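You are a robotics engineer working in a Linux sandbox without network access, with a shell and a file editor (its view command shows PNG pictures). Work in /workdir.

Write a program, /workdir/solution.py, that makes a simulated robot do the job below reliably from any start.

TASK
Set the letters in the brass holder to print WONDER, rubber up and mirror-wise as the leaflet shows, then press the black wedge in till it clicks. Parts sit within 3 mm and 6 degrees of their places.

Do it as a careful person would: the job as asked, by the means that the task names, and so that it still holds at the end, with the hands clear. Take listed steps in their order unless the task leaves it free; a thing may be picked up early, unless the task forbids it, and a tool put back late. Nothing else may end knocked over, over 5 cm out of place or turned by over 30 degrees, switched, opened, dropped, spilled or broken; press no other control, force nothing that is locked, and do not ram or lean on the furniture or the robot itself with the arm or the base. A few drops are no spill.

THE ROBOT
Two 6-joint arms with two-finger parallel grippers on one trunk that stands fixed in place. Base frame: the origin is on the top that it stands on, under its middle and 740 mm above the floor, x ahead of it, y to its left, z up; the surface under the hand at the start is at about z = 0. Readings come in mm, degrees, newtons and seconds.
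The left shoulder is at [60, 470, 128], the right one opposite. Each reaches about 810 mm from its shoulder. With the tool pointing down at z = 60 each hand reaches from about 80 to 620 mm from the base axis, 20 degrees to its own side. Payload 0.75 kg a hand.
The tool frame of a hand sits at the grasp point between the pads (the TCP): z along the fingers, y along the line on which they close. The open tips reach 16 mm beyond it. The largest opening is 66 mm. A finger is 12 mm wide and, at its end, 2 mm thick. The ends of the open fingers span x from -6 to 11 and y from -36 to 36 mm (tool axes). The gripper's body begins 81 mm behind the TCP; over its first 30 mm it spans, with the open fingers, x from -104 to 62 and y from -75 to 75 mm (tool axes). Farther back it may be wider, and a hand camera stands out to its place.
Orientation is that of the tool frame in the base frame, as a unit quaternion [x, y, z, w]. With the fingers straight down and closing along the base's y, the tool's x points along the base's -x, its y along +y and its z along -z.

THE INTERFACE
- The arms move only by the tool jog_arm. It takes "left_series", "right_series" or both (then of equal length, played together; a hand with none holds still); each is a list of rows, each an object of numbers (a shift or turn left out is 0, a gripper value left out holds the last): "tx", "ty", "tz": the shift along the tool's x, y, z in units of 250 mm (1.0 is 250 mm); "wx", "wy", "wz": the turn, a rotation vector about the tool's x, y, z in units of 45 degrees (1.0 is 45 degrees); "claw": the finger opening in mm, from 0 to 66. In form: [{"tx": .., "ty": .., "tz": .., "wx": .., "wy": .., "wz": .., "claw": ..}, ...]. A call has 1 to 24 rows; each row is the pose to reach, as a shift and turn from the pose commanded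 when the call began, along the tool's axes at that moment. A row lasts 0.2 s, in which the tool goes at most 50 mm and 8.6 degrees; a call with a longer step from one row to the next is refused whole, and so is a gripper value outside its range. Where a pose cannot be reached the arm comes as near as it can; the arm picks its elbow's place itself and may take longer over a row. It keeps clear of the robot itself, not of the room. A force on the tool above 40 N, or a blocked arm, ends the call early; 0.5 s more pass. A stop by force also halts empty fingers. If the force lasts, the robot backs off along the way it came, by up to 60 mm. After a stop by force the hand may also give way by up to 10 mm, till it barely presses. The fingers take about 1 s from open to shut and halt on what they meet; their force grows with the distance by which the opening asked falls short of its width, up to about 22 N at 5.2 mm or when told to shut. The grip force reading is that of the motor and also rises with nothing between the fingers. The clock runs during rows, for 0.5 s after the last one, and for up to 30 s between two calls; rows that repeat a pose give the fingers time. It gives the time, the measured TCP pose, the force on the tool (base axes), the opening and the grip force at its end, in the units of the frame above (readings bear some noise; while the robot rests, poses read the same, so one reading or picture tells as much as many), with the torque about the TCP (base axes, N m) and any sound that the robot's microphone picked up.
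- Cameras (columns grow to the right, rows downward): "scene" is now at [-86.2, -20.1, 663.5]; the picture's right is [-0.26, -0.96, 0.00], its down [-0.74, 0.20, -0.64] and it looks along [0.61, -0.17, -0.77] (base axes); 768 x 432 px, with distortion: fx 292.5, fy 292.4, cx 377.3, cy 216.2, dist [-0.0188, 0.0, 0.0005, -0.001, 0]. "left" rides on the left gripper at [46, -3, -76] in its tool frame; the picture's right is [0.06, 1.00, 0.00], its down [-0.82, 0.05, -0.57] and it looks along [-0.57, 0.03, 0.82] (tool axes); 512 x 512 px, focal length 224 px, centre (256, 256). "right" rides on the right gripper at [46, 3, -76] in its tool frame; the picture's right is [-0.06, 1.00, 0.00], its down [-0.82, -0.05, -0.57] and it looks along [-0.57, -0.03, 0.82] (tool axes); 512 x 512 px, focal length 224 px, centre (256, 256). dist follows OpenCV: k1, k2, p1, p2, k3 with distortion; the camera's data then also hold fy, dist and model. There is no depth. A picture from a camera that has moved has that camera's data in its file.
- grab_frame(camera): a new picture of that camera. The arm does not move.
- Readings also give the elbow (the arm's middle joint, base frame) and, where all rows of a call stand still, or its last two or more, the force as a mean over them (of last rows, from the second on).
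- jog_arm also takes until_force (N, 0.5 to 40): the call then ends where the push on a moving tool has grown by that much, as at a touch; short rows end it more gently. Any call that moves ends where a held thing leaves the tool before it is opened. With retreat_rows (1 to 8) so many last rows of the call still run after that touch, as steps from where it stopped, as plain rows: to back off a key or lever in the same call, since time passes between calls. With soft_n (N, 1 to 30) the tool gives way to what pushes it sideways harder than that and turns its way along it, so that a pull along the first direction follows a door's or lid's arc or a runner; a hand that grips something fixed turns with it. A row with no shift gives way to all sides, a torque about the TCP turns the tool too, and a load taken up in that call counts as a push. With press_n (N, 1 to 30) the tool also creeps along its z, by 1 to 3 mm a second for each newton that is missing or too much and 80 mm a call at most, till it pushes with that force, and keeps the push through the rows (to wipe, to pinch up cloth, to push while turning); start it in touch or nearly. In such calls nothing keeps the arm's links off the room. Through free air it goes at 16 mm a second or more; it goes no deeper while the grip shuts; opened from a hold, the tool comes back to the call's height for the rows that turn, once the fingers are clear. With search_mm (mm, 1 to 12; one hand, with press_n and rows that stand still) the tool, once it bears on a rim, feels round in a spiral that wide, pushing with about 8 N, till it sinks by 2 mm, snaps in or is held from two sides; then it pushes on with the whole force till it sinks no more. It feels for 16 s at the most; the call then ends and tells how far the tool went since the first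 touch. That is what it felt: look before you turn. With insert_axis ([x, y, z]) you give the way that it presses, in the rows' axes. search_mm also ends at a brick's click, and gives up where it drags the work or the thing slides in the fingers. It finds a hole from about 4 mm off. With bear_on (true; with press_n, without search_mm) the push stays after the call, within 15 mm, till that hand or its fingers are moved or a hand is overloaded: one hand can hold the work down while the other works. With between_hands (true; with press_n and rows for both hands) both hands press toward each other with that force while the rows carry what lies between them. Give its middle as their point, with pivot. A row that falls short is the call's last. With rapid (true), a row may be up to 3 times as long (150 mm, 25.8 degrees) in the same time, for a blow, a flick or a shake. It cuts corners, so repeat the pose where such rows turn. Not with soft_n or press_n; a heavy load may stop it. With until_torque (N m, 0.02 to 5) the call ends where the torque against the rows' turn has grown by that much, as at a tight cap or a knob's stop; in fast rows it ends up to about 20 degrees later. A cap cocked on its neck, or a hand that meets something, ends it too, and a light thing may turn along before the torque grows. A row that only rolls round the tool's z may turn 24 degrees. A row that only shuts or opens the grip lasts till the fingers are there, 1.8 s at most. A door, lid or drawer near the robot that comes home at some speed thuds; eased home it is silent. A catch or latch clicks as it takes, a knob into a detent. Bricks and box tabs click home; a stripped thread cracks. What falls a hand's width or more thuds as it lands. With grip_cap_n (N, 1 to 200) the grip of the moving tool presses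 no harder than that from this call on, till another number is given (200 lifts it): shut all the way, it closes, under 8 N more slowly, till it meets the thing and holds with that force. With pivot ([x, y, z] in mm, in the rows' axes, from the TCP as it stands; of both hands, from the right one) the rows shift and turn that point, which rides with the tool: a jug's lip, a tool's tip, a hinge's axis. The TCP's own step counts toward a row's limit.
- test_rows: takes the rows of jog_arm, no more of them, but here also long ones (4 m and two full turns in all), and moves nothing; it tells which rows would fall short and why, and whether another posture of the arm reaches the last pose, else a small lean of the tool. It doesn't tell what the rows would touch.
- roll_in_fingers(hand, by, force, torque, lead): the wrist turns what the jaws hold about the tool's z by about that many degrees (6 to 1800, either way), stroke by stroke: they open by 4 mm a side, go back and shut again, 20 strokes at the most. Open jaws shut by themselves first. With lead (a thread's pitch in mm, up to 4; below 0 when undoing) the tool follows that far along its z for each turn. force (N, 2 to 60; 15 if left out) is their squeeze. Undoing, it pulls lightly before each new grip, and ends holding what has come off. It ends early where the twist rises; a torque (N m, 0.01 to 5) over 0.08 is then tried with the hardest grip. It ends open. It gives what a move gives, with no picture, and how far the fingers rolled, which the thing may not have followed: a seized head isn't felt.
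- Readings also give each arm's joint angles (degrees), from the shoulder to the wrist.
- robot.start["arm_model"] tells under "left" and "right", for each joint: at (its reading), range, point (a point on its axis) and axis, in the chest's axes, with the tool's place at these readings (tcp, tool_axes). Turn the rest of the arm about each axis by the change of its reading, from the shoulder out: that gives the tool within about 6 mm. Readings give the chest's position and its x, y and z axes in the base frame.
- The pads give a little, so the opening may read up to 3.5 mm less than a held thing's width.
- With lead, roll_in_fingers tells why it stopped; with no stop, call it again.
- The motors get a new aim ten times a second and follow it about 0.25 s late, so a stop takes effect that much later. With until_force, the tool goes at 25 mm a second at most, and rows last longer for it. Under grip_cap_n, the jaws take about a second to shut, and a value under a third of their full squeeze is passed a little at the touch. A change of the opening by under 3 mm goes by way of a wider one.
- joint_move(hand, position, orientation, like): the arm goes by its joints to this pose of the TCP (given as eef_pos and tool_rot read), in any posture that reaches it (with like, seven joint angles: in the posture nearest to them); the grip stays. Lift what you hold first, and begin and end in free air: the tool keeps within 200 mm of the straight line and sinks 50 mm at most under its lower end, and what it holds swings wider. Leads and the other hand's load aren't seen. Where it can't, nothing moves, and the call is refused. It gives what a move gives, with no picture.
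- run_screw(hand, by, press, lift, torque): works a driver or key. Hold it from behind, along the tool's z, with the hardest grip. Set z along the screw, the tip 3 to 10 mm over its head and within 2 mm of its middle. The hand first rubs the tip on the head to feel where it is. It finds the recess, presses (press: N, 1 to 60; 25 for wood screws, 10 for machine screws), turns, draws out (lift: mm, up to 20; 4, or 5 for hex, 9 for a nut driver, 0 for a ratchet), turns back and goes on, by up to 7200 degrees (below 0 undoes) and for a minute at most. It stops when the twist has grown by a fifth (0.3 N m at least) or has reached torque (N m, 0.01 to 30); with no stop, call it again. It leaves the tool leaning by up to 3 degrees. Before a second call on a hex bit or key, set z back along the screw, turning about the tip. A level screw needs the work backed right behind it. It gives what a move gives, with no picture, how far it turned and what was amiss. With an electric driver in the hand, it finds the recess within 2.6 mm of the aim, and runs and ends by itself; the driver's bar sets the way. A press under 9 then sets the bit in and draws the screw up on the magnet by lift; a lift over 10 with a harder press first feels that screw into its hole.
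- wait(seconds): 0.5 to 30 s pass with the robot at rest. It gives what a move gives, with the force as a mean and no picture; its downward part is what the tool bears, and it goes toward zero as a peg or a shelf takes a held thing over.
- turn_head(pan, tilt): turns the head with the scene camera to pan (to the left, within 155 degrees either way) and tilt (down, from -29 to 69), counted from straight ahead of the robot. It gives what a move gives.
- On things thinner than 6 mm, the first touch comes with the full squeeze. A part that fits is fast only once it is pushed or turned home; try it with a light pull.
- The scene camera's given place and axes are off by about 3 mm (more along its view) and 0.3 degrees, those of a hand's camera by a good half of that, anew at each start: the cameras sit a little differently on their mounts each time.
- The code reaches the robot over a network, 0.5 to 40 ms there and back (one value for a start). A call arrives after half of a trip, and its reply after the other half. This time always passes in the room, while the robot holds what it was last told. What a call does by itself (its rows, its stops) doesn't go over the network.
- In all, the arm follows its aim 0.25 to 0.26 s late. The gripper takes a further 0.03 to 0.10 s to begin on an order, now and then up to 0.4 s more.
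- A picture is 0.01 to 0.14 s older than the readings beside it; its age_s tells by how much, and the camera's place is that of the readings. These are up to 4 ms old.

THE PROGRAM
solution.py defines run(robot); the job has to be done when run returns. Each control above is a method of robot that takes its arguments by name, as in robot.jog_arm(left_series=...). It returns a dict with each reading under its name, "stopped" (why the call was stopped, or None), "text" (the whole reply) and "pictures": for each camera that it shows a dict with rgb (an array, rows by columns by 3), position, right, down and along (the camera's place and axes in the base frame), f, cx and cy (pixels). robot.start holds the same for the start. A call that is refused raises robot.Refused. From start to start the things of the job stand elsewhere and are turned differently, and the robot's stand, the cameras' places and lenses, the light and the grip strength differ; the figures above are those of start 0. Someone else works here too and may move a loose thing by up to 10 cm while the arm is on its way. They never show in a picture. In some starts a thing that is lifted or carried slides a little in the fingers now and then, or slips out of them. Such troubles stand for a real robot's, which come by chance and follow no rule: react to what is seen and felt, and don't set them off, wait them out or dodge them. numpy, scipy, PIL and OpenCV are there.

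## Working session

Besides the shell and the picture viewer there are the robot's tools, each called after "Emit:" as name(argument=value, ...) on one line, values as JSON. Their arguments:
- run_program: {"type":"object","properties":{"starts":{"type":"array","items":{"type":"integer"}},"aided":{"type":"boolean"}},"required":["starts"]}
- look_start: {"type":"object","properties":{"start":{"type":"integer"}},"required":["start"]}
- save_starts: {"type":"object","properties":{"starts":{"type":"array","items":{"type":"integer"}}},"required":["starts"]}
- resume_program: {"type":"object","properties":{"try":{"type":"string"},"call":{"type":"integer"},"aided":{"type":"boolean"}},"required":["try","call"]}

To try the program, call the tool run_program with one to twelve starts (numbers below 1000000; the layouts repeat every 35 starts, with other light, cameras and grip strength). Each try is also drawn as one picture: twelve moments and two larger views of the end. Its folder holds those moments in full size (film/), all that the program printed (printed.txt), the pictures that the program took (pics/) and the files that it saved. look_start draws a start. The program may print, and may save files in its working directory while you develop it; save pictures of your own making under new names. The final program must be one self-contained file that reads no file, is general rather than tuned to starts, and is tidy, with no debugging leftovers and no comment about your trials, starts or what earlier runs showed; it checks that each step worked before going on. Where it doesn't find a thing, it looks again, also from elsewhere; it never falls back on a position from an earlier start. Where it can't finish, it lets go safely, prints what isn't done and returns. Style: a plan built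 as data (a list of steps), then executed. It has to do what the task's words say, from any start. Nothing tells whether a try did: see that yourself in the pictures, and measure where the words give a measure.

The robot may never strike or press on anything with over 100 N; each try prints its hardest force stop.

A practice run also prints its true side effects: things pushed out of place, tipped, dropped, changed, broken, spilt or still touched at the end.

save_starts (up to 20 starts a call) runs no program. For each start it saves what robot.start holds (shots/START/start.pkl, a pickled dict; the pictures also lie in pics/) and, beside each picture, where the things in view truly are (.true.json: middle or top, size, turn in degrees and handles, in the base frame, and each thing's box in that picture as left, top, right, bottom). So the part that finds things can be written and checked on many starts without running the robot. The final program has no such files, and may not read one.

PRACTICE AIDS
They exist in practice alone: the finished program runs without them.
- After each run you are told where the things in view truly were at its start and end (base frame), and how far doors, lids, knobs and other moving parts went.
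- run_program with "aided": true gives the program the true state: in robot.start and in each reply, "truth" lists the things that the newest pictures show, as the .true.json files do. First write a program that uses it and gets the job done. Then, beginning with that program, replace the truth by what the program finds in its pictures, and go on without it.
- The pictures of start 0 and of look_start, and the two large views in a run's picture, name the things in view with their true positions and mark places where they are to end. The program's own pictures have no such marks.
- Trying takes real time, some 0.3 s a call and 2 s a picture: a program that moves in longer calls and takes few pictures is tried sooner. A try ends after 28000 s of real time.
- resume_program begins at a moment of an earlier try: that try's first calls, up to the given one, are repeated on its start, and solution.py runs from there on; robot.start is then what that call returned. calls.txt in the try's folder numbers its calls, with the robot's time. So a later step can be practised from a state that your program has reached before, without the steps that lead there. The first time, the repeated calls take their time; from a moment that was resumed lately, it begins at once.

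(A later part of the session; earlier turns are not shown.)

```bash
cd /workdir && cat parts/p2*
```

```text
# ----------------------------------------------------------------------------------------- vision

RED, YELLOW, DARK, GREY = range(4)               # what sets a thing off; GREY: lighter or darker
CHANNELS = np.array([[1, -1.4, 0.4], [0, 1, -1], [-1 / 3] * 3, [1 / 3] * 3], np.float32)
TABLE, BLACK = 140, 72                           # the latter is darker than any shadow
BRASS = 0.42                                     # yellower than any wood
FAR = 1.5                                        # pixels by which an edge is missed altogether
FINGER_OUTLINE = np.array([[15.3, 19.3, -20], [8.17, 0.48, 18.24], [-1.29, -0.22, 16.34],
                           [-14.5, 3.45, -20]])
# Of the edge points: the share met, their count, those not on lines along x, and the mean miss.
Fit = namedtuple("Fit", "pose share count across miss")


class Solid:
    """Stacked rectangles (width, depth, z) of one colour; an open end adjoins another solid."""

    def __init__(self, channel, rings, bottom=True, top=True, seam=None, x=0.0):
        self.channel, self.seam = channel, seam
        self.corners = np.array([(x + sx * w / 2, sy * d / 2, z) for w, d, z in rings
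                                 for sx, sy in ((1, -1), (1, 1), (-1, 1), (-1, -1))])
        last = len(self.corners) - 4
        self.faces = [(r + i, r + (i + 1) % 4, r + 4 + (i + 1) % 4, r + 4 + i)
                      for r in range(0, last, 4) for i in range(4)]
        self.faces += [(3, 2, 1, 0)] * bottom + [tuple(range(last, last + 4))] * top
        a, b, c = (self.corners[[face[i] for face in self.faces]] for i in range(3))
        self.normals = np.cross(b - a, c - b)
        self.offsets = (self.normals * a).sum(1)

    def outline(self, eye):
        """The edges round the faces in sight, running one way; if grey, also those between."""
        edges = {(face[i], face[(i + 1) % 4]) for i in range(4)
                 for face in itertools.compress(self.faces, self.normals @ eye > self.offsets)}
        return [(self.corners[i], self.corners[j], self.channel) for i, j in sorted(edges)
                if ((j, i) not in edges or self.channel == GREY and i < j)
                and not self.corners[i, 2] == self.corners[j, 2] == self.seam]


class Shape:
    def __init__(self, *solids):
        self.solids = solids
        self.corners = np.vstack([solid.corners for solid in solids])
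        self.middle = (self.corners.min(0) + self.corners.max(0)) / 2

    def outline(self, eye):
        return [edge for solid in self.solids for edge in solid.outline(eye)]

    def resting(self, rotation, x, y, z=0.0):
        """Its pose when it rests at height z, turned so, with its middle over x, y."""
        middle, lowest = carry(rotation, self.middle), carry(rotation, self.corners)[:, 2].min()
        return shift(x - middle[0], y - middle[1], z - lowest) @ rotation


class FilledHolder(Shape):
    """The holder and the rubber of its letters, with or without the ends of the row."""

    def __init__(self, count, slack, row_ends):
        length, self.row_ends = row_end(count) + CHANNEL_END, row_ends
        rings = [(length, DEPTH, FLOOR + z) for z in (WOOD_TOP, RUBBER_TOP)]
        rubber = Solid(RED, rings, x=slack + length / 2 - CHANNEL_END)
        super().__init__(*HOLDER.solids, *[rubber] * (count > 0))

    def outline(self, eye):
        """The holder's end faces mirror the table, so their upper edges count from all sides."""
        ends = [(a, b, YELLOW) for a, b in HOLDER.corners[4:].reshape(2, 2, 3)]
        return ends + [(a, b, channel) for a, b, channel in super().outline(eye)
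                       if a[0] != b[0] or (self.row_ends if channel == RED else a[2] == b[2] < RIM)]


class Fingers:
    """The outline of both fingers in the tool's frame."""
    middle = np.zeros(3)

    def __init__(self, opening):
        one = FINGER_OUTLINE + (0, opening / 2, 0)
        self.sides = one, one * (1, -1, 1)

    def outline(self, _eye):
        return [(a, b, DARK) for line in (self.sides[0], self.sides[1][::-1])
                for a, b in zip(line, line[1:])]


def stamp_shape(width):
    return Shape(Solid(YELLOW, [(width, DEPTH, 0), (width, DEPTH, WOOD_TOP)], top=False,
                       seam=WOOD_TOP),
                 Solid(RED, [(width, DEPTH, WOOD_TOP), (width, DEPTH, RUBBER_TOP)], bottom=False))


SHAPES = {letter: stamp_shape(WIDTH[letter]) for letter in GLYPHS}
TOPS = {letter: Shape(shape.solids[-1]) for letter, shape in SHAPES.items()}
WEDGE_RINGS = [(WEDGE_FOOT, DEPTH, 0), (WIDTH[WEDGE], DEPTH, WEDGE_TAPER),
               (WIDTH[WEDGE], DEPTH, WEDGE_TOP)]
SHAPES[WEDGE] = Shape(Solid(DARK, WEDGE_RINGS))
TOPS[WEDGE] = Shape(Solid(GREY, WEDGE_RINGS, seam=WEDGE_TAPER))      # for before other dark things
HOLDER = Shape(Solid(YELLOW, [(HOLDER_LENGTH, HOLDER_WIDTH, z) for z in (SOLE, RIM)]))


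def remap(image, pixels):
    grid = np.float32(pixels).reshape(len(pixels), -1, 2)
    values = cv2.remap(image, grid, None, cv2.INTER_LINEAR, borderMode=cv2.BORDER_REPLICATE)
    return values.reshape(pixels.shape[:-1] + image.shape[2:])


def likeness(a, b):
    a, b = a - a.mean(), b - b.mean()
    return float((a * b).sum() / (np.linalg.norm(a) * np.linalg.norm(b) + 1e-9))


def spread_of(place, tilt):
    """How far a guess at a resting piece may be off, about and along its own axes."""
    up = abs(place[2, :3])
    return np.r_[tilt + (6 - tilt) * up, 4 + up]


def weight_of(fit):
    return (FAR - fit.miss) * fit.count ** 0.2


def lying(name, point, rests):
    """The poses of a piece that rests in one of these ways at a point, turned anyhow."""
    return [SHAPES[name].resting(turn(z=yaw) @ rest, *point[:2])
            for rest in rests for yaw in range(0, 180 if abs(rest[2, 2]) > 0.5 else 360, 12)]


def camera_pose(picture):
    axes = np.array([picture["right"], picture["down"], picture["along"]]).T
    return pose(picture["position"], Rotation.from_matrix(axes).as_matrix())


class View:
    """A picture, balanced so that the table is a middle grey, and its camera's pose."""

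    def __init__(self, picture, camera):
        self.camera = camera
        self.focal = np.array([picture["f"], picture.get("fy", picture["f"])])
        self.centre = np.array([picture["cx"], picture["cy"]]) - 0.5
        rgb = np.float32(picture["rgb"])
        if "dist" in picture:
            lens = np.eye(3)
            lens[[0, 1], [0, 1]], lens[:2, 2] = self.focal, self.centre
            rgb = cv2.undistort(rgb, lens, np.array(picture["dist"], float))
        lit = rgb[::4, ::4].reshape(-1, 3)
        lit = lit[lit.min(1) > 0.55 * np.percentile(lit.min(1), 85)]
        tint = np.median(lit / lit.mean(1, keepdims=True), 0)
        self.rgb = np.float32(rgb * TABLE / (tint * np.median(lit.mean(1))))
        self.channels = self.rgb @ CHANNELS.T
        soft = cv2.GaussianBlur(self.channels, (0, 0), 0.8)
        self.grey = soft[..., GREY]
        self.redness = soft[..., RED] / (self.grey + 20)
        self.yellowness = soft[..., YELLOW] / (self.grey + 20)
        self.warmth = self.redness + 1.4 * self.yellowness
        darkness = 0.5 - self.grey / (2 * TABLE)
        self.tints = np.clip(np.dstack([self.redness, self.yellowness, darkness, darkness]), 0, 0.5)
        self.blind = np.ones(rgb.shape[:2], np.uint8)
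        self.blind[5:-5, 5:-5] = 0

    def project(self, points):
        local = carry(inverse(self.camera), points)
        return self.focal * local[..., :2] / np.maximum(local[..., 2:], 5) + self.centre

    def drop(self, pixels, z):
        """The points at height z that these pixels show."""
        flat = (np.asarray(pixels, float) - self.centre) / self.focal
        rays = np.concatenate([flat, np.ones_like(flat[..., :1])], -1) @ self.camera[:3, :3].T
        eye = self.camera[:3, 3]
        return eye + rays * (z - eye[2]) / np.minimum(rays[..., 2:], -1e-3)

    def cover(self, mask, points, margin=4):
        """Paint the outline of a convex thing into a mask."""
        hull = cv2.convexHull(np.int32(np.clip(self.project(points), -4000, 4000)))
        cv2.fillConvexPoly(mask, hull, 1)
        if margin:
            cv2.polylines(mask, [hull], True, 1, 2 * margin)
        return mask

    def hide_fingers(self, tool, opening):
        for side in Fingers(opening).sides:
            outer, tip, heel, inner = self.project(carry(tool, side))
            away = np.sign(outer[0] - tip[0]) * 600
            edge = np.int32([outer + (away, -70), outer, tip, heel, heel + 8 * (inner - heel),
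                             outer + (away, 600)])
            cv2.fillPoly(self.blind, [edge], 1)
            cv2.polylines(self.blind, [edge], True, 1, 7)
        self.blind[470:] = 1

    def hidden(self, pixels, blind=None):
        blind = self.blind if blind is None else blind
        pixels = np.int32(np.clip(pixels + 0.5, 0, np.array(blind.shape[::-1]) - 1))
        return blind[pixels[..., 1], pixels[..., 0]] > 0

    def sample(self, image, points):
        return remap(image, self.project(points))

    def edge_points(self, shape, place, blind, spacing=5):
        """Points along the outline in view: in the shape's frame, their direction and channel."""
        found = [np.zeros((0, 7))]
        for a, b, channel in shape.outline(carry(inverse(place), self.camera[:3, 3])):
            part = np.linspace(0, 1, 60)
            pixels = self.project(carry(place, a + np.outer(part, b - a)))
            run = np.r_[0, np.cumsum(np.minimum(np.hypot(*np.diff(pixels, axis=0).T), 30))]
            count = int((run[-1] - 4) / spacing)
            if count > 0:
                part = np.interp(2 + (np.arange(count) + 0.5) * (run[-1] - 4) / count, run, part)
                way = np.r_[(b - a) / np.linalg.norm(b - a), channel]
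                found.append(np.c_[a + np.outer(part, b - a), np.tile(way, (count, 1))])
        found = np.vstack(found)
        found = found[~self.hidden(self.project(carry(place, found[:, :3])), blind)]
        return found[:, :3], found[:, 3:6], np.int32(found[:, 6])

    def find_edges(self, place, points, ways, channels, reach, on_brass):
        """Seek each edge across its line, where its channel falls off toward the outside."""
        pixels = self.project(carry(place, points))
        along = self.project(carry(place, points + 0.1 * ways)) - pixels
        along /= np.linalg.norm(along, axis=1, keepdims=True) + 1e-9
        outward = along[:, ::-1] * (-1, 1)
        steps = np.arange(-reach - 2, reach + 2.01, 0.25)
        grid = (pixels[:, None, None] + steps[:, None, None] * outward[:, None, None]
                + np.arange(-2, 3)[:, None] * along[:, None, None])
        index = np.arange(len(points))
        profile = remap(self.channels, grid).mean(2)[index, :, channels]
        dull = points[:, 2] == SOLE              # the holder's sides are much paler than its rim
        profile[dull] = np.minimum(profile[dull], 24)
        fall = -4 * gaussian_filter1d(profile, 2.4, axis=1, order=1)[:, 7:-7]
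        either_way = (channels == GREY) | on_brass & (channels == YELLOW)
        fall[either_way] = abs(fall[either_way])
        steps, middle = steps[8:-8], fall[:, 1:-1]
        peaks = np.where((middle > fall[:, :-2]) & (middle >= fall[:, 2:]), middle, 0)
        best = np.argmax(peaks * np.exp(-0.5 * (steps / reach) ** 2), 1)
        a, b, c = (fall[index, best + i] for i in range(3))
        offset = steps[best] + 0.125 * (a - c) / np.minimum(a - 2 * b + c, -1e-6)
        clear = peaks[index, best] > np.where(channels >= DARK, 7, 3)
        return pixels + np.where(clear, offset, 0)[:, None] * outward, outward, clear

    def fit(self, shape, guess, spread, reaches=(6, 4, 3, 2, 2), blind=None, on_brass=False):
        """Lay a shape's outline on the picture's edges.

        spread tells how far the guess may be off: turns about, then shifts along its own axes.
        """
        def moved(change):
            rotation = spin(change[:3])
            return guess @ pose(shape.middle + change[3:] - rotation @ shape.middle, rotation)

        change, firmness = np.zeros(6), np.diag(np.power(spread, -2.0))
        for reach in reaches:
            points, ways, channels = self.edge_points(shape, moved(change), blind)
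            if len(points) < 4:
                return Fit(guess, 0.0, 0, 0, FAR)
            edges, outward, clear = self.find_edges(moved(change), points, ways, channels, reach,
                                                    on_brass)

            def misses(change):
                return ((self.project(carry(moved(change), points)) - edges) * outward).sum(1)

            slopes = np.array([misses(change + 0.01 * step) - misses(change - 0.01 * step)
                               for step in np.eye(6)]).T / 0.02
            for scale in (reach / 2, reach / 3, reach / 4):
                miss = misses(change)
                weighed = slopes.T * clear / (1 + (miss / scale) ** 2) ** 2 / (0.2 * reach) ** 2
                change = change - np.linalg.solve(weighed @ slopes + firmness,
                                                  weighed @ miss + firmness @ change)
        miss = np.where(clear, np.minimum(abs(misses(change)), FAR), FAR)
        met = miss < 1.0
        return Fit(moved(change), met.mean(), met.sum(), met[abs(ways[:, 0]) < 0.5].sum(),
                   miss.mean())

    def contrasts(self, shape, places, blind, gap):
        """For poses round the middle one, how sharply a shape's colours lie inside its outline."""
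        guess = places[len(places) // 2]
        points, ways, channels = self.edge_points(shape, guess, np.zeros_like(self.blind), 7)
        if not len(points):
            return np.zeros(len(places))
        ends = np.einsum("nij,kpj->knpi", places[:, :3, :3], np.array([points, points + ways]))
        pixels, ahead = self.project(ends + places[:, None, :3, 3])
        outward = (ahead - pixels)[..., ::-1] * (-1, 1)
        outward *= gap / (np.linalg.norm(outward, axis=-1, keepdims=True) + 1e-9)
        seen = ~self.hidden(pixels, blind)
        step = remap(self.tints, pixels - outward) - remap(self.tints, pixels + outward)
        step = step[:, np.arange(len(points)), channels]
        step = np.where(channels == GREY, abs(step), step)
        return (step * seen).sum(1) / (seen.sum(1) + 0.15 * len(points))

    def best_outline(self, shape, places, blind=None, gap=2.5):
        """Of poses round the middle one, that which suits the picture best."""
        distance = np.linalg.norm(places[:, :3, 3] - places[len(places) // 2, :3, 3], axis=1)
        scores = self.contrasts(shape, places, blind, gap)
        return places[np.argmax((scores + 1e-6) * (400 - distance))]

    def blobs(self, mask, least):
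        """The pixels of each connected patch of a mask."""
        _, labels, stats, _ = cv2.connectedComponentsWithStats(np.uint8(mask))
        return [np.argwhere(labels[y:y + h, x:x + w] == i)[:, ::-1] + (x, y)
                for i, (x, y, w, h, area) in enumerate(stats) if i and area >= least]

    def cluttered(self):
        """The blind pixels, and those of dark things much larger than the wedge."""
        radius = self.focal[0] * 32 / self.camera[2, 3]
        core = cv2.distanceTransform(np.uint8(self.grey < BLACK + 9), cv2.DIST_L2, 5) > radius
        return self.blind | (cv2.distanceTransform(np.uint8(~core), cv2.DIST_L2, 5) < radius + 3)

    def things(self, where, least):
        """The patches of wood and rubber, and the small black patches beside them."""
        brass = cv2.erode(np.uint8(self.yellowness > 0.5), np.ones((3, 3)))
        where = where & (cv2.dilate(brass, np.ones((9, 9))) == 0)
        warm, taken = self.blobs(where & (self.warmth > 0.25), least), self.cluttered()
        for pixels in warm:
            self.cover(taken, self.drop(pixels, 0), 3)
        thin = np.ones((1 + 2 * int(self.focal[0] * 3 / self.camera[2, 3]),) * 2)
        black = np.uint8(where & (taken == 0) & (self.grey < BLACK))
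        return warm, self.blobs(cv2.morphologyEx(black, cv2.MORPH_OPEN, thin), least)

    def ground(self):
        """The point of the table behind each pixel."""
        return self.drop(np.moveaxis(np.indices(self.grey.shape)[::-1], 0, -1), 0)

    def shows(self, point, radius=0.0):
        """Whether what lies round a point is in the clear, and seen from steeply above."""
        ray = self.camera[:3, 3] - point
        around = point + radius * np.array([[1, 0, 0], [0, 1, 0], [-1, 0, 0], [0, -1, 0]])
        return np.hypot(*ray[:2]) < 1.1 * ray[2] and not self.hidden(self.project(around)).any()

    def face(self, place, width, z=GLYPH_TOP - 0.3):
        """The ink on a stamp's top, laid out like the glyphs."""
        ticks = (np.arange(14) - 6.5) / 16
        points = np.stack(np.broadcast_arrays(ticks * width, -ticks[:, None] * DEPTH, z), -1)
        return -self.sample(self.rgb, carry(place, points))[..., 0]

    def reads(self, letter, place):
        return likeness(self.face(place, WIDTH[letter]), GLYPHS[letter])

    def label(self, letter, place):
        """How much better index letters show on the y sides of a stamp than on its x sides."""
        eye, marks = carry(inverse(place), self.camera[:3, 3]), 0.0
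        for axis, sign in ((1, 1), (0, -1)):
            half = (WIDTH[letter], DEPTH)[axis] / 2
            slant = (abs(eye[axis]) - half) / np.linalg.norm(eye)
            if slant > 0.15:
                points = np.zeros((15, 15, 3))
                points[..., axis] = np.sign(eye[axis]) * half
                points[..., 1 - axis] = np.linspace(-5, 5, 15)
                points[..., 2] = np.linspace(9, 22, 15)[:, None]
                wood = self.sample(self.grey, carry(place, points))
                marks += sign * (wood.std(1).mean() / wood.mean() - 0.04)
        return marks

    def rubber_tops(self):
        """Guesses at the pose of each red top: (pose, extent along x, extent along y)."""
        red = cv2.morphologyEx(np.uint8(self.redness > 0.26), cv2.MORPH_CLOSE, np.ones((5, 5)))
        for pixels in self.blobs(red, 60):
            points = self.drop(pixels, RUBBER_TOP - 0.6)
            (x, y), (a, b), yaw = cv2.minAreaRect(np.float32(points[:, :2]))
            if 10 < min(a, b) and max(a, b) < 38 and self.hidden(pixels).mean() < 0.15:
                yield upright(x, y, yaw), a, b

    def read_stamp(self, top, a, b, tilt):
        """Which letter a red top shows: (letter, fit), or None."""
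        guesses = []
        for quarter, letter in itertools.product(range(4), GLYPHS):
            if quarter < 2 or letter not in TWO_WAY:
                place, (along, across) = top @ turn(z=90 * quarter), ((a, b), (b, a))[quarter % 2]
                misfit = abs(np.log(along / across * DEPTH / WIDTH[letter]))
                guesses.append((self.reads(letter, place) - misfit, letter, place))
        results = []
        for _, letter, place in sorted(guesses, key=lambda guess: -guess[0])[:4]:
            fit = self.fit(SHAPES[letter], place, spread_of(place, tilt), (4, 3, 2, 2))
            match = self.reads(letter, fit.pose)
            if match > 0.68 and fit.share > 0.55:
                hint = np.clip(self.label(letter, fit.pose), -0.05, 0.05) * (letter == "O")
                results.append((match + 0.2 * fit.share + hint, letter, fit))
        return max(results, key=lambda result: result[0])[1:] if results else None

    def make_out(self, shape, guesses, tilt, least):
        """The fit of a piece near one of these poses, if it meets the least share; else None."""
        blind, ticks, peaks = self.cluttered(), np.linspace(-13.5, 13.5, 19), []
        for guess in guesses:
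            places = nudges(guess, ticks, ticks, [0])
            scores = self.contrasts(shape, places, blind, 2)
            best = scores == maximum_filter(scores.reshape(len(ticks), -1), 5).ravel()
            peaks += zip(scores[best], places[best])
        fits = [self.fit(shape, place, spread_of(place, tilt), (4, 3, 2, 2), blind)
                for _, place in sorted(peaks, key=lambda peak: -peak[0])[:10]]
        fit = max(fits, key=weight_of)
        return fit if fit.share > least and fit.count > 6 else None
```

```bash
cd /workdir && sed -n 278,300p parts/p4.py; echo ------; sed -n 1,330p parts/p5.py
```

```text
        fits = [fit for fit in fits
                if fit and view.sample(view.warmth, carry(fit.pose, core)).mean() < 0.15]
        return max(fits, key=weight_of).pose if fits else None

    def traces(self, view, name):
        """For each point near the holder, how much of a stray piece a picture shows there."""
        row, tops, known = np.zeros_like(view.blind), np.zeros_like(view.blind), view.cluttered()
        for letter in self.row:
            view.cover(row, carry(self.seat(letter), SHAPES[letter].corners))
            view.cover(tops, carry(self.seat(letter), TOPS[letter].corners), 0)
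        for other, place in self.pieces.items():
            view.cover(known, carry(place, SHAPES[other].corners))
        scale = view.focal[0] / np.linalg.norm((view.camera - self.holder)[:3, 3])
        stroke = np.ones((1 + 2 * int(3 * scale),) * 2)
        if name == WEDGE:
            black = (view.grey < BLACK + 15) & (view.warmth < 0.15)
            odd = cv2.morphologyEx(np.uint8(black), cv2.MORPH_OPEN, stroke)
        else:
            warm = (view.warmth > 0.3) & (view.redness > 0.05) & (view.yellowness < BRASS)
            wood = cv2.morphologyEx(np.uint8(warm & (view.redness < 0.2)), cv2.MORPH_OPEN, stroke)
            odd = cv2.morphologyEx(np.uint8(warm), cv2.MORPH_CLOSE, stroke)
            odd = odd * np.where(row > tops * wood, 0.3, 1)
        odd = cv2.GaussianBlur(np.float32(odd * (known == 0)), (0, 0), 6 * scale)
------


# ---------------------------------------------------------------------------------------- the job

HOVER = 58.0                                     # a carried piece's foot over the holder's base
ENTRY_SIDE, ENTRY_ROLL = 3.5, 5.0                # a piece enters with one edge of its foot first
SLIDES = sorted(itertools.product((0, 4, -4, 8, -8), (0, 6), (0, 16, -16, 32, -32)),
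                key=lambda slide: np.abs(slide) @ (4, 2, 1))     # in the fingers: x, z and pitch
EMPTY = 3.0                                      # the opening of fingers that are shut on nothing
ATTEMPTS = 12


class Job:
    def __init__(self, robot):
        self.robot, self.sounds = robot, []
        self.arms = {hand: Arm(robot, hand, self.sounds) for hand in SIDE}
        self.room, self.arm = Room(self.arms), self.arms["left"]
        self.held, self.hold = None, None        # the piece in the hand, and the tool's pose on it
        self.direct = False                      # whether this hold is the one to set it with
        self.entry = 1                           # the side of the channel to enter from
        self.stale = False                       # whether things may have moved since the survey
        self.checked = []                        # the row as it was last seen to be right

    # ------------------------------------------------------------------------------------ moving

    def travel(self, goal, claw=None):
        arm = self.arm
        opening = max(arm.value("grip_width"), claw or 0)
        arm.follow(self.room.route(arm.hand, goal, opening), claw)
        self.check_grip()

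    def rise(self, height):
        tool = self.arm.tool()
        self.arm.glide(lifted(self.arm.hand, tool, height), lifted(self.arm.hand, tool, height / 2))

    def park(self):
        home = upright(395, SHOULDER[self.arm.hand][1], 0, 230) @ DOWN
        if apart(home, self.arm.tool()) > 30:
            self.travel(home)

    def use(self, hand):
        """Give the table to one arm."""
        if hand != self.arm.hand:
            self.park()
            self.arm = self.arms[hand]
            self.arm.adrift = True               # a stop of one arm resets the other's command too

    def open_fingers(self):
        self.arm.grip(min(self.arm.value("grip_width") + 13, WIDE))

    def release(self):
        """Ease off, let go and lift the hand away."""
        self.arm.glide(self.arm.tool())
        self.open_fingers()
        self.held = None
        self.rise(55)

    def check_grip(self):
        if self.held and self.arm.value("grip_width") < EMPTY:
            raise Trouble(f"the {self.held} has left the fingers")

    # ----------------------------------------------------------------------------------- looking

    def survey(self):
        """Look over the table with the head, the arms out of the way."""
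        self.park()
        for pan, tilt in ((-20, 62), (0, 66), (-40, 58)):
            self.robot.turn_head(pan=pan, tilt=tilt)
            picture = self.robot.grab_frame(camera="scene")["pictures"]["scene"]
            if self.room.survey(View(picture, camera_pose(picture))):
                break
        if self.room.holder is None:
            raise Trouble("the holder is not in sight")
        self.stale = False

    def missed(self, view, words):
        """The trouble of a look that has failed; the next one will be from elsewhere."""
        self.room.failed.append((self.arm.hand, view.tool))
        return Trouble(words)

    def level(self, view, place, spread):
        """Learn the hand's tilt from a thing that lies flat; gives that thing's true pose."""
        spread = place[:3, :3] @ np.diag(np.square(spread)) @ place[:3, :3].T
        return self.arm.learn(view, righting(place), spread) @ place

    def study(self):
        """Take a picture with the hand and note the loose pieces in it."""
        view = self.arm.look()
        for _, fit in self.room.read(view, self.arm.tilt_doubt())[:1]:
            distance = np.linalg.norm(view.camera[:3, 3] - carry(fit.pose, (0, 0, RUBBER_TOP)))
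            if distance < 200:
                self.level(view, fit.pose, ((distance / 140) ** 2, (distance / 140) ** 2, 100))
        return view, self.room.notice(view, self.arm.tilt_doubt())

    def visit(self, point, distance, **options):
        """Bring a hand's camera over a point; tells whether that can be done."""
        found = self.room.viewpoint(self.arm, point, distance, **options)
        if found:
            self.use(found[0])
            self.travel(found[1], 60)
        return bool(found)

    def find(self, name):
        """Look at the unknown things, into the holder and then all over, till a piece is found."""
        for search, *how in ((self.search_table, 160), (self.search_holder,),
                             (self.search_table, 130), (self.search_table, 160, True)):
            if name not in self.room.pieces:
                if self.stale:
                    self.survey()
                search(name, *how)
                self.stale = name not in self.room.pieces
        if name not in self.room.pieces:
            self.room.lose(name)                 # another piece may have knocked it over
            raise Trouble(f"the {name} is nowhere to be seen")

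    def search_table(self, name, distance, all_over=False):
        """Look at one spot after the other; a tumbled piece counts only where none stands."""
        room, visited, fallen = self.room, [], []
        shades = room.shades * all_over
        while name not in room.pieces:
            spots = [spot for spot in room.strangers()
                     if all(np.linalg.norm(spot - done) > 20 for done in visited)]
            if not spots and (fallen or not shades):
                break
            spots.sort(key=lambda spot: (spot[1] > 150, apart(pose(spot), self.arm.tool())))
            visited.append((spots or shades).pop(0))
            if self.visit(visited[-1] + (0, 0, 12), distance):
                view, patches = self.study()
                room.failed.append((self.arm.hand, view.tool))
                tilt = self.arm.tilt_doubt()
                fits = [view.make_out(SHAPES[name], lying(name, spot, RESTS[1:]), tilt, 0.7)
                        for spot in patches * (name in room.touched - {WEDGE})
                        if view.shows(spot, 15)]
                fallen += filter(None, fits)
        if name not in room.pieces and fallen:
            room.note(name, max(fallen, key=weight_of).pose)

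    def search_holder(self, name):
        """Look at the holder from two sides, and take off a piece that has fallen onto it."""
        room, view = self.room, self.view_holder()
        if name in room.touched and name not in room.pieces:
            traces, first = room.traces(view, name), direction(room.holder[:3, 3], view.camera)
            traces *= room.traces(self.view_holder(lambda way: way @ first < 0.9), name)
            if traces.max() > 0.3 and name not in room.pieces:
                level = NEAR_HOLDER[:, 2] == NEAR_HOLDER[np.argmax(traces), 2]
                point = NEAR_HOLDER[level & (traces > 0.7 * traces.max())].mean(0)
                self.grab(name, carry(room.holder, point))

    def view_wedge(self):
        """Look at the wedge along its depth, as only this shows which of its ends is tapered."""
        room = self.room
        for _ in range(3):
            depth = room.pieces[WEDGE][:3, 1]
            if not self.visit(room.middle(WEDGE), 135, suits=lambda way: abs(way @ depth) > 0.42):
                return
            room.lose(WEDGE)
            self.study()
            if WEDGE in room.pieces and abs(room.pieces[WEDGE][:3, 1] @ depth) > 0.8:
                return
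            self.find(WEDGE)

    def sight_piece(self, view, name, guess):
        """The exact pose of a loose piece that lies about where it is thought to."""
        whole = view.make_out(SHAPES[name], [guess], self.arm.tilt_doubt(), 0.7)
        fit = whole or view.make_out(TOPS[name], [guess], self.arm.tilt_doubt(), 0.55)
        if not fit:
            self.room.lose(name)
            raise Trouble(f"the {name} is not where it was")
        doubt = 1 if whole and name != WEDGE else 4
        piece = self.level(view, fit.pose, doubt + 100 * np.round(abs(fit.pose[2, :3])))
        return turned(piece, righting(piece), SHAPES[name].middle + 9 * piece[2, :3])

    def sight_hold(self, view, on_brass=False):
        """See how the piece sits in the fingers; tells whether that could be made out."""
        name, free, fits = self.held, abs(self.hold[:3, 1]), []
        blind, piece = view.blind * (name == WEDGE), inverse(self.hold)
        before = view.tool @ piece
        if on_brass and name == WEDGE:
            self.sight_wedge(view)
            return True
        if on_brass and view.fit(TOPS[name], before, [0.01] * 6, (2,), blind).share > 0.68:
            return True
        for x, z, pitch in SLIDES:
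            guess = view.tool @ shift(x, 0, z + 12) @ turn(y=pitch) @ shift(z=-12) @ piece
            fit = view.fit(SHAPES[name], guess, np.r_[1 + 7 * free, 4 - 3 * free], blind=blind,
                           on_brass=on_brass)
            legible = name != WEDGE and carry(inverse(fit.pose), view.camera[:3, 3])[2] > 55
            score = (fit.share + (view.reads(name, fit.pose) if legible else 0.75)
                     - angle_between(before, fit.pose) / 150)
            fits.append((score, fit))
            if score > 1.62:
                break
        score, fit = max(fits, key=lambda pair: pair[0])
        if fit.share < 0.55 or score < 1.15:
            return False
        self.hold = inverse(fit.pose) @ view.tool
        return True

    def sight_wedge(self, view):
        """Before dark things the held wedge shows little more than how far it has slid down."""
        fits = []
        for play, z in itertools.product((0.01, 1.5), (0, 2.5, 5, 7.5)):
            guess = view.tool @ inverse(self.hold) @ shift(z=-z)
            fit = view.fit(SHAPES[WEDGE], guess, (0.01, play, 0.01, play, 0.01, 1.5), (2, 2))
            fits.append((fit.share - play / 8 - z / 50, fit))
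        score, fit = max(fits, key=lambda pair: pair[0])
        if score > 0.5:
            self.hold = inverse(fit.pose) @ view.tool

    def sight_holder(self, view, search=True):
        """Find the holder in a hand's picture, or without a search, only trim its pose."""
        room, blind, tilt = self.room, view.blind.copy(), self.arm.tilt_doubt()
        by_row = bool(self.held)                 # a piece is set by the row, wherever that stands
        guess, shape = room.holder, FilledHolder(len(room.row[:LETTERS]), room.slack, by_row)
        if self.held:
            view.cover(blind, carry(view.tool @ inverse(self.hold), SHAPES[self.held].corners))
        shows_roll = search and len(room.row) > 1
        roll = max(tilt, 1.5) if shows_roll else 0.3 * tilt
        if search:
            places = nudges(guess, range(-24, 25, 6), range(-24, 25, 3), range(-9, 10, 3))
            alongs, spread = sorted(range(-30, 31, 5), key=abs), (roll, tilt, 5, 5, 5, 5)
        else:
            places = nudges(guess, [0], range(-6, 7), [0])
            alongs, spread = [0], (roll, tilt, 2, 1, 5, 3)
        found = view.best_outline(shape, places, blind, 4)
        found, fits = found @ shift(carry(inverse(found), guess[:3, 3])[0]), []
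        for x in alongs:
            fit = view.fit(shape, found @ shift(x), spread, (8, 6, 4, 3, 2, 2), blind)
            legibility = room.legibility(view, fit.pose, blind) if by_row else 0.5
            merit = (fit.share + min(fit.across, 6) / 30 + legibility / 2
                     - np.square((fit.pose - found)[:3, 3] / (60, 60, 40)).sum())
            fits.append((merit, fit))
            if merit > 1.39:
                break
        _, fit = max(fits, key=lambda pair: pair[0])
        if not search and fit.count < 8 and (fit.share > 0.6 or not fit.count):
            return
        if fit.share < 0.6 or search and (fit.count < 20 or fit.across < 4):
            self.stale = search
            raise self.missed(view, "the holder is not where it was")
        doubt = max(1, 70 / fit.count) ** 2
        holder = self.level(view, fit.pose, (1.5 * doubt if shows_roll else 100, doubt, 100))
        near = np.clip(carry(inverse(holder), view.camera[:3, 3])[0], -60, 60)
        room.holder = turned(holder, righting(holder), (near, 0, RIM))

    def view_holder(self, suits=None):
        """A picture of the whole holder from above."""
        headings = yaw_of(self.room.holder) + np.array([90, -90, 65, -65, 115, -115])
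        middle = carry(self.room.holder, (0, 0, RIM))
        if not self.visit(middle, 190, headings=headings, suits=suits):
            raise Trouble("no hand gets over the holder")
        view = self.arm.look()
        self.sight_holder(view)
        self.room.notice(view, self.arm.tilt_doubt())
        return view

    def shortfall(self, view, letter):
        """How far from its place a picture shows a letter of the row; infinite if it doesn't."""
        seat = self.room.holder @ shift(slot(letter), 0, FLOOR)
        places = nudges(seat, np.arange(-4, self.room.slack + 14, 0.5), (-1.5, 0, 1.5), [0])
        matches = [view.reads(letter, place) for place in places]
        if max(matches) > 0.55:
            return carry(inverse(seat), places[np.argmax(matches), :3, 3])[0]
        return np.inf

    # ---------------------------------------------------------------------------------- handling

    def pick(self, name):
        """Take a piece up; where it lies otherwise than planned for, only note how."""
        room = self.room
        if any(room.in_holder(spot, 40) for spot in room.strangers()):
            self.view_holder()
        self.find(name)
        if name == WEDGE and name in room.touched:
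            self.view_wedge()
        planned = room.pieces[name]
        way = room.best_pick(name, planned)
        if way is None:
            if self.visit(room.middle(name), 130):
                self.study()
            else:
                room.forget(name)
            raise Trouble(f"no hand gets at the {name}")
        hand, hold, self.direct = way
        self.use(hand)
        arm, width = self.arm, grasp_width(name, hold)
        room.failed.append((hand, planned @ hold))
        self.travel(lifted(hand, planned @ hold, LOOK_HEIGHT), width + 13)
        view, _ = self.study()
        if name not in room.pieces:
            self.stale = True
            raise Trouble(f"the {name} is no longer there")
        piece = room.pieces[name]
        if name in TWO_WAY and angle_between(piece, planned) > 90:
            piece = piece @ turn(z=180)
        if apart(piece, planned) > 30 or angle_between(piece, planned) > 20:
            return
        piece = self.sight_piece(view, name, piece)
        if room.table_strain(hand, name, piece, hold, leeway=8) == np.inf:
            return
        arm.settle(raised(hand, piece @ hold, LAST_LOOK), 2.5, 2)
        piece = self.sight_piece(arm.look(), name, piece)
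        room.touched.add(name)
        if arm.settle(piece @ hold, 1.3, 4) > 4.5:
            raise Trouble(f"the fingers do not get round the {name}")
        if not self.take(name, piece, width + 5):
            room.lose(name)
            raise Trouble(f"the fingers do not close on the {name}")
        room.forget(name)
        self.direct &= self.sight_hold(arm.look()) and arm.value("grip_width") > DEPTH - 5

    def grab(self, name, point):
        """Try to lift whatever lies at a point near the holder, and leave it on the table."""
        room = self.room
        if not (way := room.best_grab(name, point)):
            return
        hand, piece, hold = way
        self.use(hand)
        room.failed.append((hand, piece @ hold))
        self.travel(self.lookout(lifted(hand, piece @ hold, 55)), WIDE)
        piece = inverse(room.holder) @ piece
        self.sight_holder(self.arm.look())
        piece = room.holder @ piece
        self.arm.settle(lifted(hand, piece @ hold, 45), 2.5, 2)
        self.direct = False
        if (all(self.arm.settle(raised(hand, piece @ hold, z), 1.3, 3) < 4 for z in (20, 10, 0))
                and self.take(name, piece, HOLDER_WIDTH - 2)):
            self.put_down()
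            room.lose(name)
        else:
```

```bash
cd /workdir && sed -n 330,602p parts/p5.py
```

```text
        else:
            self.rise(55)

    def take(self, name, piece, widest):
        """Shut the fingers; if what they meet is not too wide for the piece, lift it."""
        arm, before = self.arm, self.arm.value("grip_width")
        hold = inverse(piece) @ arm.tool()
        arm.grip(0)
        if not EMPTY < arm.value("grip_width") < widest:
            arm.grip(before)
            return False
        self.held, self.hold = name, gripped(name, hold, arm.value("grip_width"))
        self.room.failed.clear()
        self.rise(60)
        self.check_grip()
        return True

    def put_down(self):
        """Stand the held piece on a free part of the table, from where it can be set."""
        arm, name = self.arm, self.held
        goal = self.room.stopover(arm.hand, name, self.hold, arm.tool() @ inverse(self.hold))
        if goal is None:
            raise Trouble(f"there is no room to put the {name} down")
        self.travel(lifted(arm.hand, goal @ self.hold, 45))
        sure = self.sight_hold(arm.look())
        top = 7 if sure else 17
        arm.settle(shift(z=top) @ goal @ self.hold, 2, 3)
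        for z in np.arange(top - 7, -15, -2.5):
            height = arm.tool()[2, 3]
            arm.push(shift(z=z) @ goal @ self.hold)
            if height - arm.tool()[2, 3] < 1.2 and self.bears():
                break
        self.check_grip()
        self.room.note(name, goal)
        self.room.stopovers.append(name)
        if not sure:
            self.room.lose(name)
        self.release()

    def lookout(self, tool):
        """The least shift along the holder that has the camera over an end of it or of the row."""
        arm, room, options = self.arm, self.room, []
        marks = [(x * HOLDER_LENGTH / 2, 0, RIM) for x in (-1, 1)]
        marks += [(row_end(count) + room.slack, 0, FLOOR + RUBBER_TOP)
                  for count in {0, len(room.row[:LETTERS])} if room.row]
        for x in range(-120, 121, 5):
            place = within_reach(arm.hand, shift(*x * room.holder[:3, 0]) @ tool)
            camera = inverse(room.holder) @ place @ arm.mount
            _, down, along = carry(inverse(camera), marks).T
            off_centre = max(abs(np.degrees(np.arctan2(down, along)) + 36).min(), 5)
            options.append((off_centre + abs(x) / 25 + room.bad_luck(arm.hand, place), place))
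        return next((place for _, place in sorted(options, key=lambda option: option[0])
                     if room.strain(arm.hand, [place], DEPTH, FIXED) < 2.5), tool)

    def insert(self, setting):
        """Bring the held piece over the channel, let it down and close it up to the row."""
        arm, room, name = self.arm, self.room, self.held

        def at(z, y=0.0, roll=0.0, x=setting.entry):
            foot = shift(x, self.entry * y, z) @ turn(x=self.entry * roll)
            return room.holder @ foot @ setting.facing @ self.hold

        def look(search):
            view = arm.look()
            if not self.sight_hold(view, on_brass=True):
                self.direct = False
                raise Trouble(f"the {name} does not sit right in the fingers")
            self.sight_holder(view, search)

        self.travel(self.lookout(at(HOVER)))
        look(True)
        if not room.setting(arm.hand, name, self.hold, leeway=8):
            return
        arm.settle(at(HOVER - 6), 2, 2)
        arm.settle(at(RIM + 7, ENTRY_SIDE, ENTRY_ROLL), 2, 2)
        if self.foot()[2] > RIM + 13:
            raise Trouble(f"something is in the way of the {name}")
        look(False)
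        arm.settle(at(RIM + 4, ENTRY_SIDE, ENTRY_ROLL), 1, 4)
        self.direct = name != WEDGE              # a wedge that jams is taken up afresh
        self.enter(at)
        if name == WEDGE:
            self.press_home()
        else:
            self.close_up(at, setting.end)
            self.check_grip()
        room.slack = (setting.end - slot(name)) * (name != WEDGE)
        room.row.append(name)
        self.release()

    def enter(self, at):
        """Dip one edge of the foot into the channel, slide to the far wall, straighten and sink."""
        arm, name = self.arm, self.held
        for deeper in (0, 2, 4):
            arm.push(at(RIM - 3 - deeper, ENTRY_SIDE, ENTRY_ROLL))
            if self.foot()[2] < RIM - 2 or self.bears():
                break
        height = self.foot()[2] - 0.7
        side = np.inf
        for beyond in (1.5, 4, 7, 10):
            arm.push(at(height, -beyond, ENTRY_ROLL))
            before, side = side, self.entry * self.foot()[1]
            if side < 1.6 or side < 3.2 and before - side < 1:
                break
        side, roll, stride = side - 1, 0.7 * ENTRY_ROLL, 3.5
        for _ in range(7):
            height = self.foot()[2]
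            arm.push(at(max(height - stride, FLOOR - 1), side, roll))
            sunk, side = height - self.foot()[2], self.entry * self.foot()[1]
            if self.foot()[2] < FLOOR + 2 or sunk < 1.5 and self.bears() and not roll:
                break
            roll, stride = 0, 4.5 if self.bears() else 7
        highest = FLOOR + (6 if name == WEDGE else 4.5)
        if self.foot()[2] > highest:
            self.sight_hold(arm.look(), on_brass=True)
        if self.foot()[2] > highest and not self.latched():
            self.entry = -self.entry
            raise Trouble(f"the {name} does not go down into the channel")

    def close_up(self, at, end):
        """Push the held letter along the channel, and the row before it."""
        _, side, height = self.foot() * (1, self.entry, 1)
        for beyond in (3.5, 7, 11):
            if self.foot()[0] > end + 2.5:
                self.arm.push(at(height + 1, side, x=self.foot()[0]),
                              at(height + 1, side, x=end - beyond))
        if self.foot()[2] > height + 1.5:
            self.arm.push(at(height, side, x=self.foot()[0] - 1))

    def press_home(self):
        """Press the held wedge down, harder and harder, till it clicks and stays in when let go."""
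        arm = self.arm
        for _ in range(3):
            tool = arm.tool()
            for depth in np.arange(2, 18, 1.5):
                if not self.latched() and not self.bears(22):
                    arm.push(shift(z=-depth) @ tool)
            self.open_fingers()
            if self.latched():
                return
            arm.settle(shift(*2 * self.room.holder[:2, 0], 1) @ tool, 1, 3)     # away from the row
            self.hold = self.hold @ inverse(tool) @ arm.tool()
            arm.grip(0)
        raise Trouble("the wedge does not click")

    def latched(self):
        """Whether the wedge has been heard to click in, and not to come loose since."""
        heard = " ".join(self.sounds)
        return heard.rfind("snap") > heard.rfind("pop")

    def bears(self, force=4.5):
        return self.arm.value("force")[2] > force

    def foot(self):
        """Where the held piece's foot is in the holder's frame."""
        return (inverse(self.room.holder) @ self.arm.tool() @ inverse(self.hold))[:3, 3]

    def recover(self):
        """Get the hand into free air, and make sure of what it holds."""
        if self.held == WEDGE and self.latched():
            self.open_fingers()
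            self.room.row = list(ROW)
        if self.held in self.room.row:
            self.release()
        if self.held and self.arm.value("grip_width") < EMPTY:
            self.open_fingers()
            self.room.lose(self.held)
            self.held, self.stale = None, True
        if self.arm.tool()[2, 3] < 80:
            self.rise(90 - self.arm.tool()[2, 3])
        self.arm.bend_elbow()

    # ------------------------------------------------------------------------------------- steps

    def take_stock(self):
        """Clear the view, find the holder and see which of its ends takes the wedge."""
        for hand in SIDE:
            self.use(hand)
            self.arm.bend_elbow()
            self.park()
            if not self.arm.calibrate():
                raise Trouble(f"the {hand} camera does not show its fingers")
        self.survey()
        view = self.view_holder()
        patch = np.array(list(itertools.product(range(-4, 5), range(-4, 5), [FLOOR])))
        plain, marked = (view.sample(view.channels[..., YELLOW], carry(
            self.room.holder, patch + (x, 0, 0))).mean() for x in (-MARK, MARK))
        if min(plain, marked) > 0.6 * max(plain, marked):
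            raise self.missed(view, "the wedge's place does not show in the holder")
        if plain < marked:
            self.room.holder = self.room.holder @ turn(z=180)

    def set_piece(self, name):
        """Bring the row as far as this piece, and see that it is right."""
        room = self.room
        for _ in range(20):
            if self.stale:
                self.survey()
            if self.held:
                setting = self.direct and room.setting(self.arm.hand, self.held, self.hold, 8)
                if setting:
                    self.insert(setting)
                else:
                    self.put_down()
            elif room.row != self.checked:
                self.check_row()
            elif name in room.row:
                return
            else:
                self.pick(ROW[len(room.row)])
        raise Trouble(f"the {name} cannot be brought to the holder")

    def check_row(self):
        """See that the letters are there and leave room; if not, the last one has to come out."""
        room, last = self.room, self.room.row[-1]
        if last == WEDGE and not self.latched():
            room.lose(room.row.pop())
            raise Trouble("the wedge has come loose")
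        for _ in range(2):
            view = self.view_holder()
            shorts = {letter: self.shortfall(view, letter) for letter in room.row[:LETTERS]
                      if view.shows(carry(room.seat(letter), (0, 0, GLYPH_TOP)), 9)}
            if max(shorts.values(), default=0) <= most_slack(last) + 4.5:
                room.slack, self.checked = max(0.0, shorts.get(last, room.slack)), list(room.row)
                return
            trouble = self.missed(view, f"the {max(shorts, key=shorts.get)} is not in its place")
        if last != WEDGE:
            room.lose(room.row.pop())
            self.checked = []
            if shorts.get(last, np.inf) < np.inf:
                self.grab(last, carry(room.holder, (slot(last) + shorts[last], 0, FLOOR + 20)))
        raise trouble

    def let_go(self):
        """Leave off safely: nothing in the hand, and the hand out of the way."""
        for action in (self.recover, self.put_down, self.park):
            try:
                if self.held or action != self.put_down:
                    action()
            except (Trouble, self.robot.Refused) as trouble:
                print(f"While letting go: {trouble}.")


Step = namedtuple("Step", "words action arguments", defaults=[()])
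PLAN = [
    Step("find the holder and the wedge's place in it", Job.take_stock),
    *(Step(f"set the {name}", Job.set_piece, (name,)) for name in ROW[:LETTERS]),
    Step("press the wedge in till it clicks", Job.set_piece, (WEDGE,)),
    Step("take the hands away", Job.park),
]


def carry_out(job, step):
    """Try a step until it has worked; tells whether it has."""
    for attempt in range(ATTEMPTS):
        try:
            if attempt:
                job.recover()
            step.action(job, *step.arguments)
            return True
        except (Trouble, job.robot.Refused) as trouble:
            print(f"Trying to {step.words}: {trouble}.")
    return False


def run(robot):
    job = Job(robot)
    for number, step in enumerate(PLAN):
        if not carry_out(job, step):
            job.let_go()
            print("Not done: " + "; ".join(left.words for left in PLAN[number:]) + ".")
            return
    print("WONDER is set and the wedge has clicked.")
```

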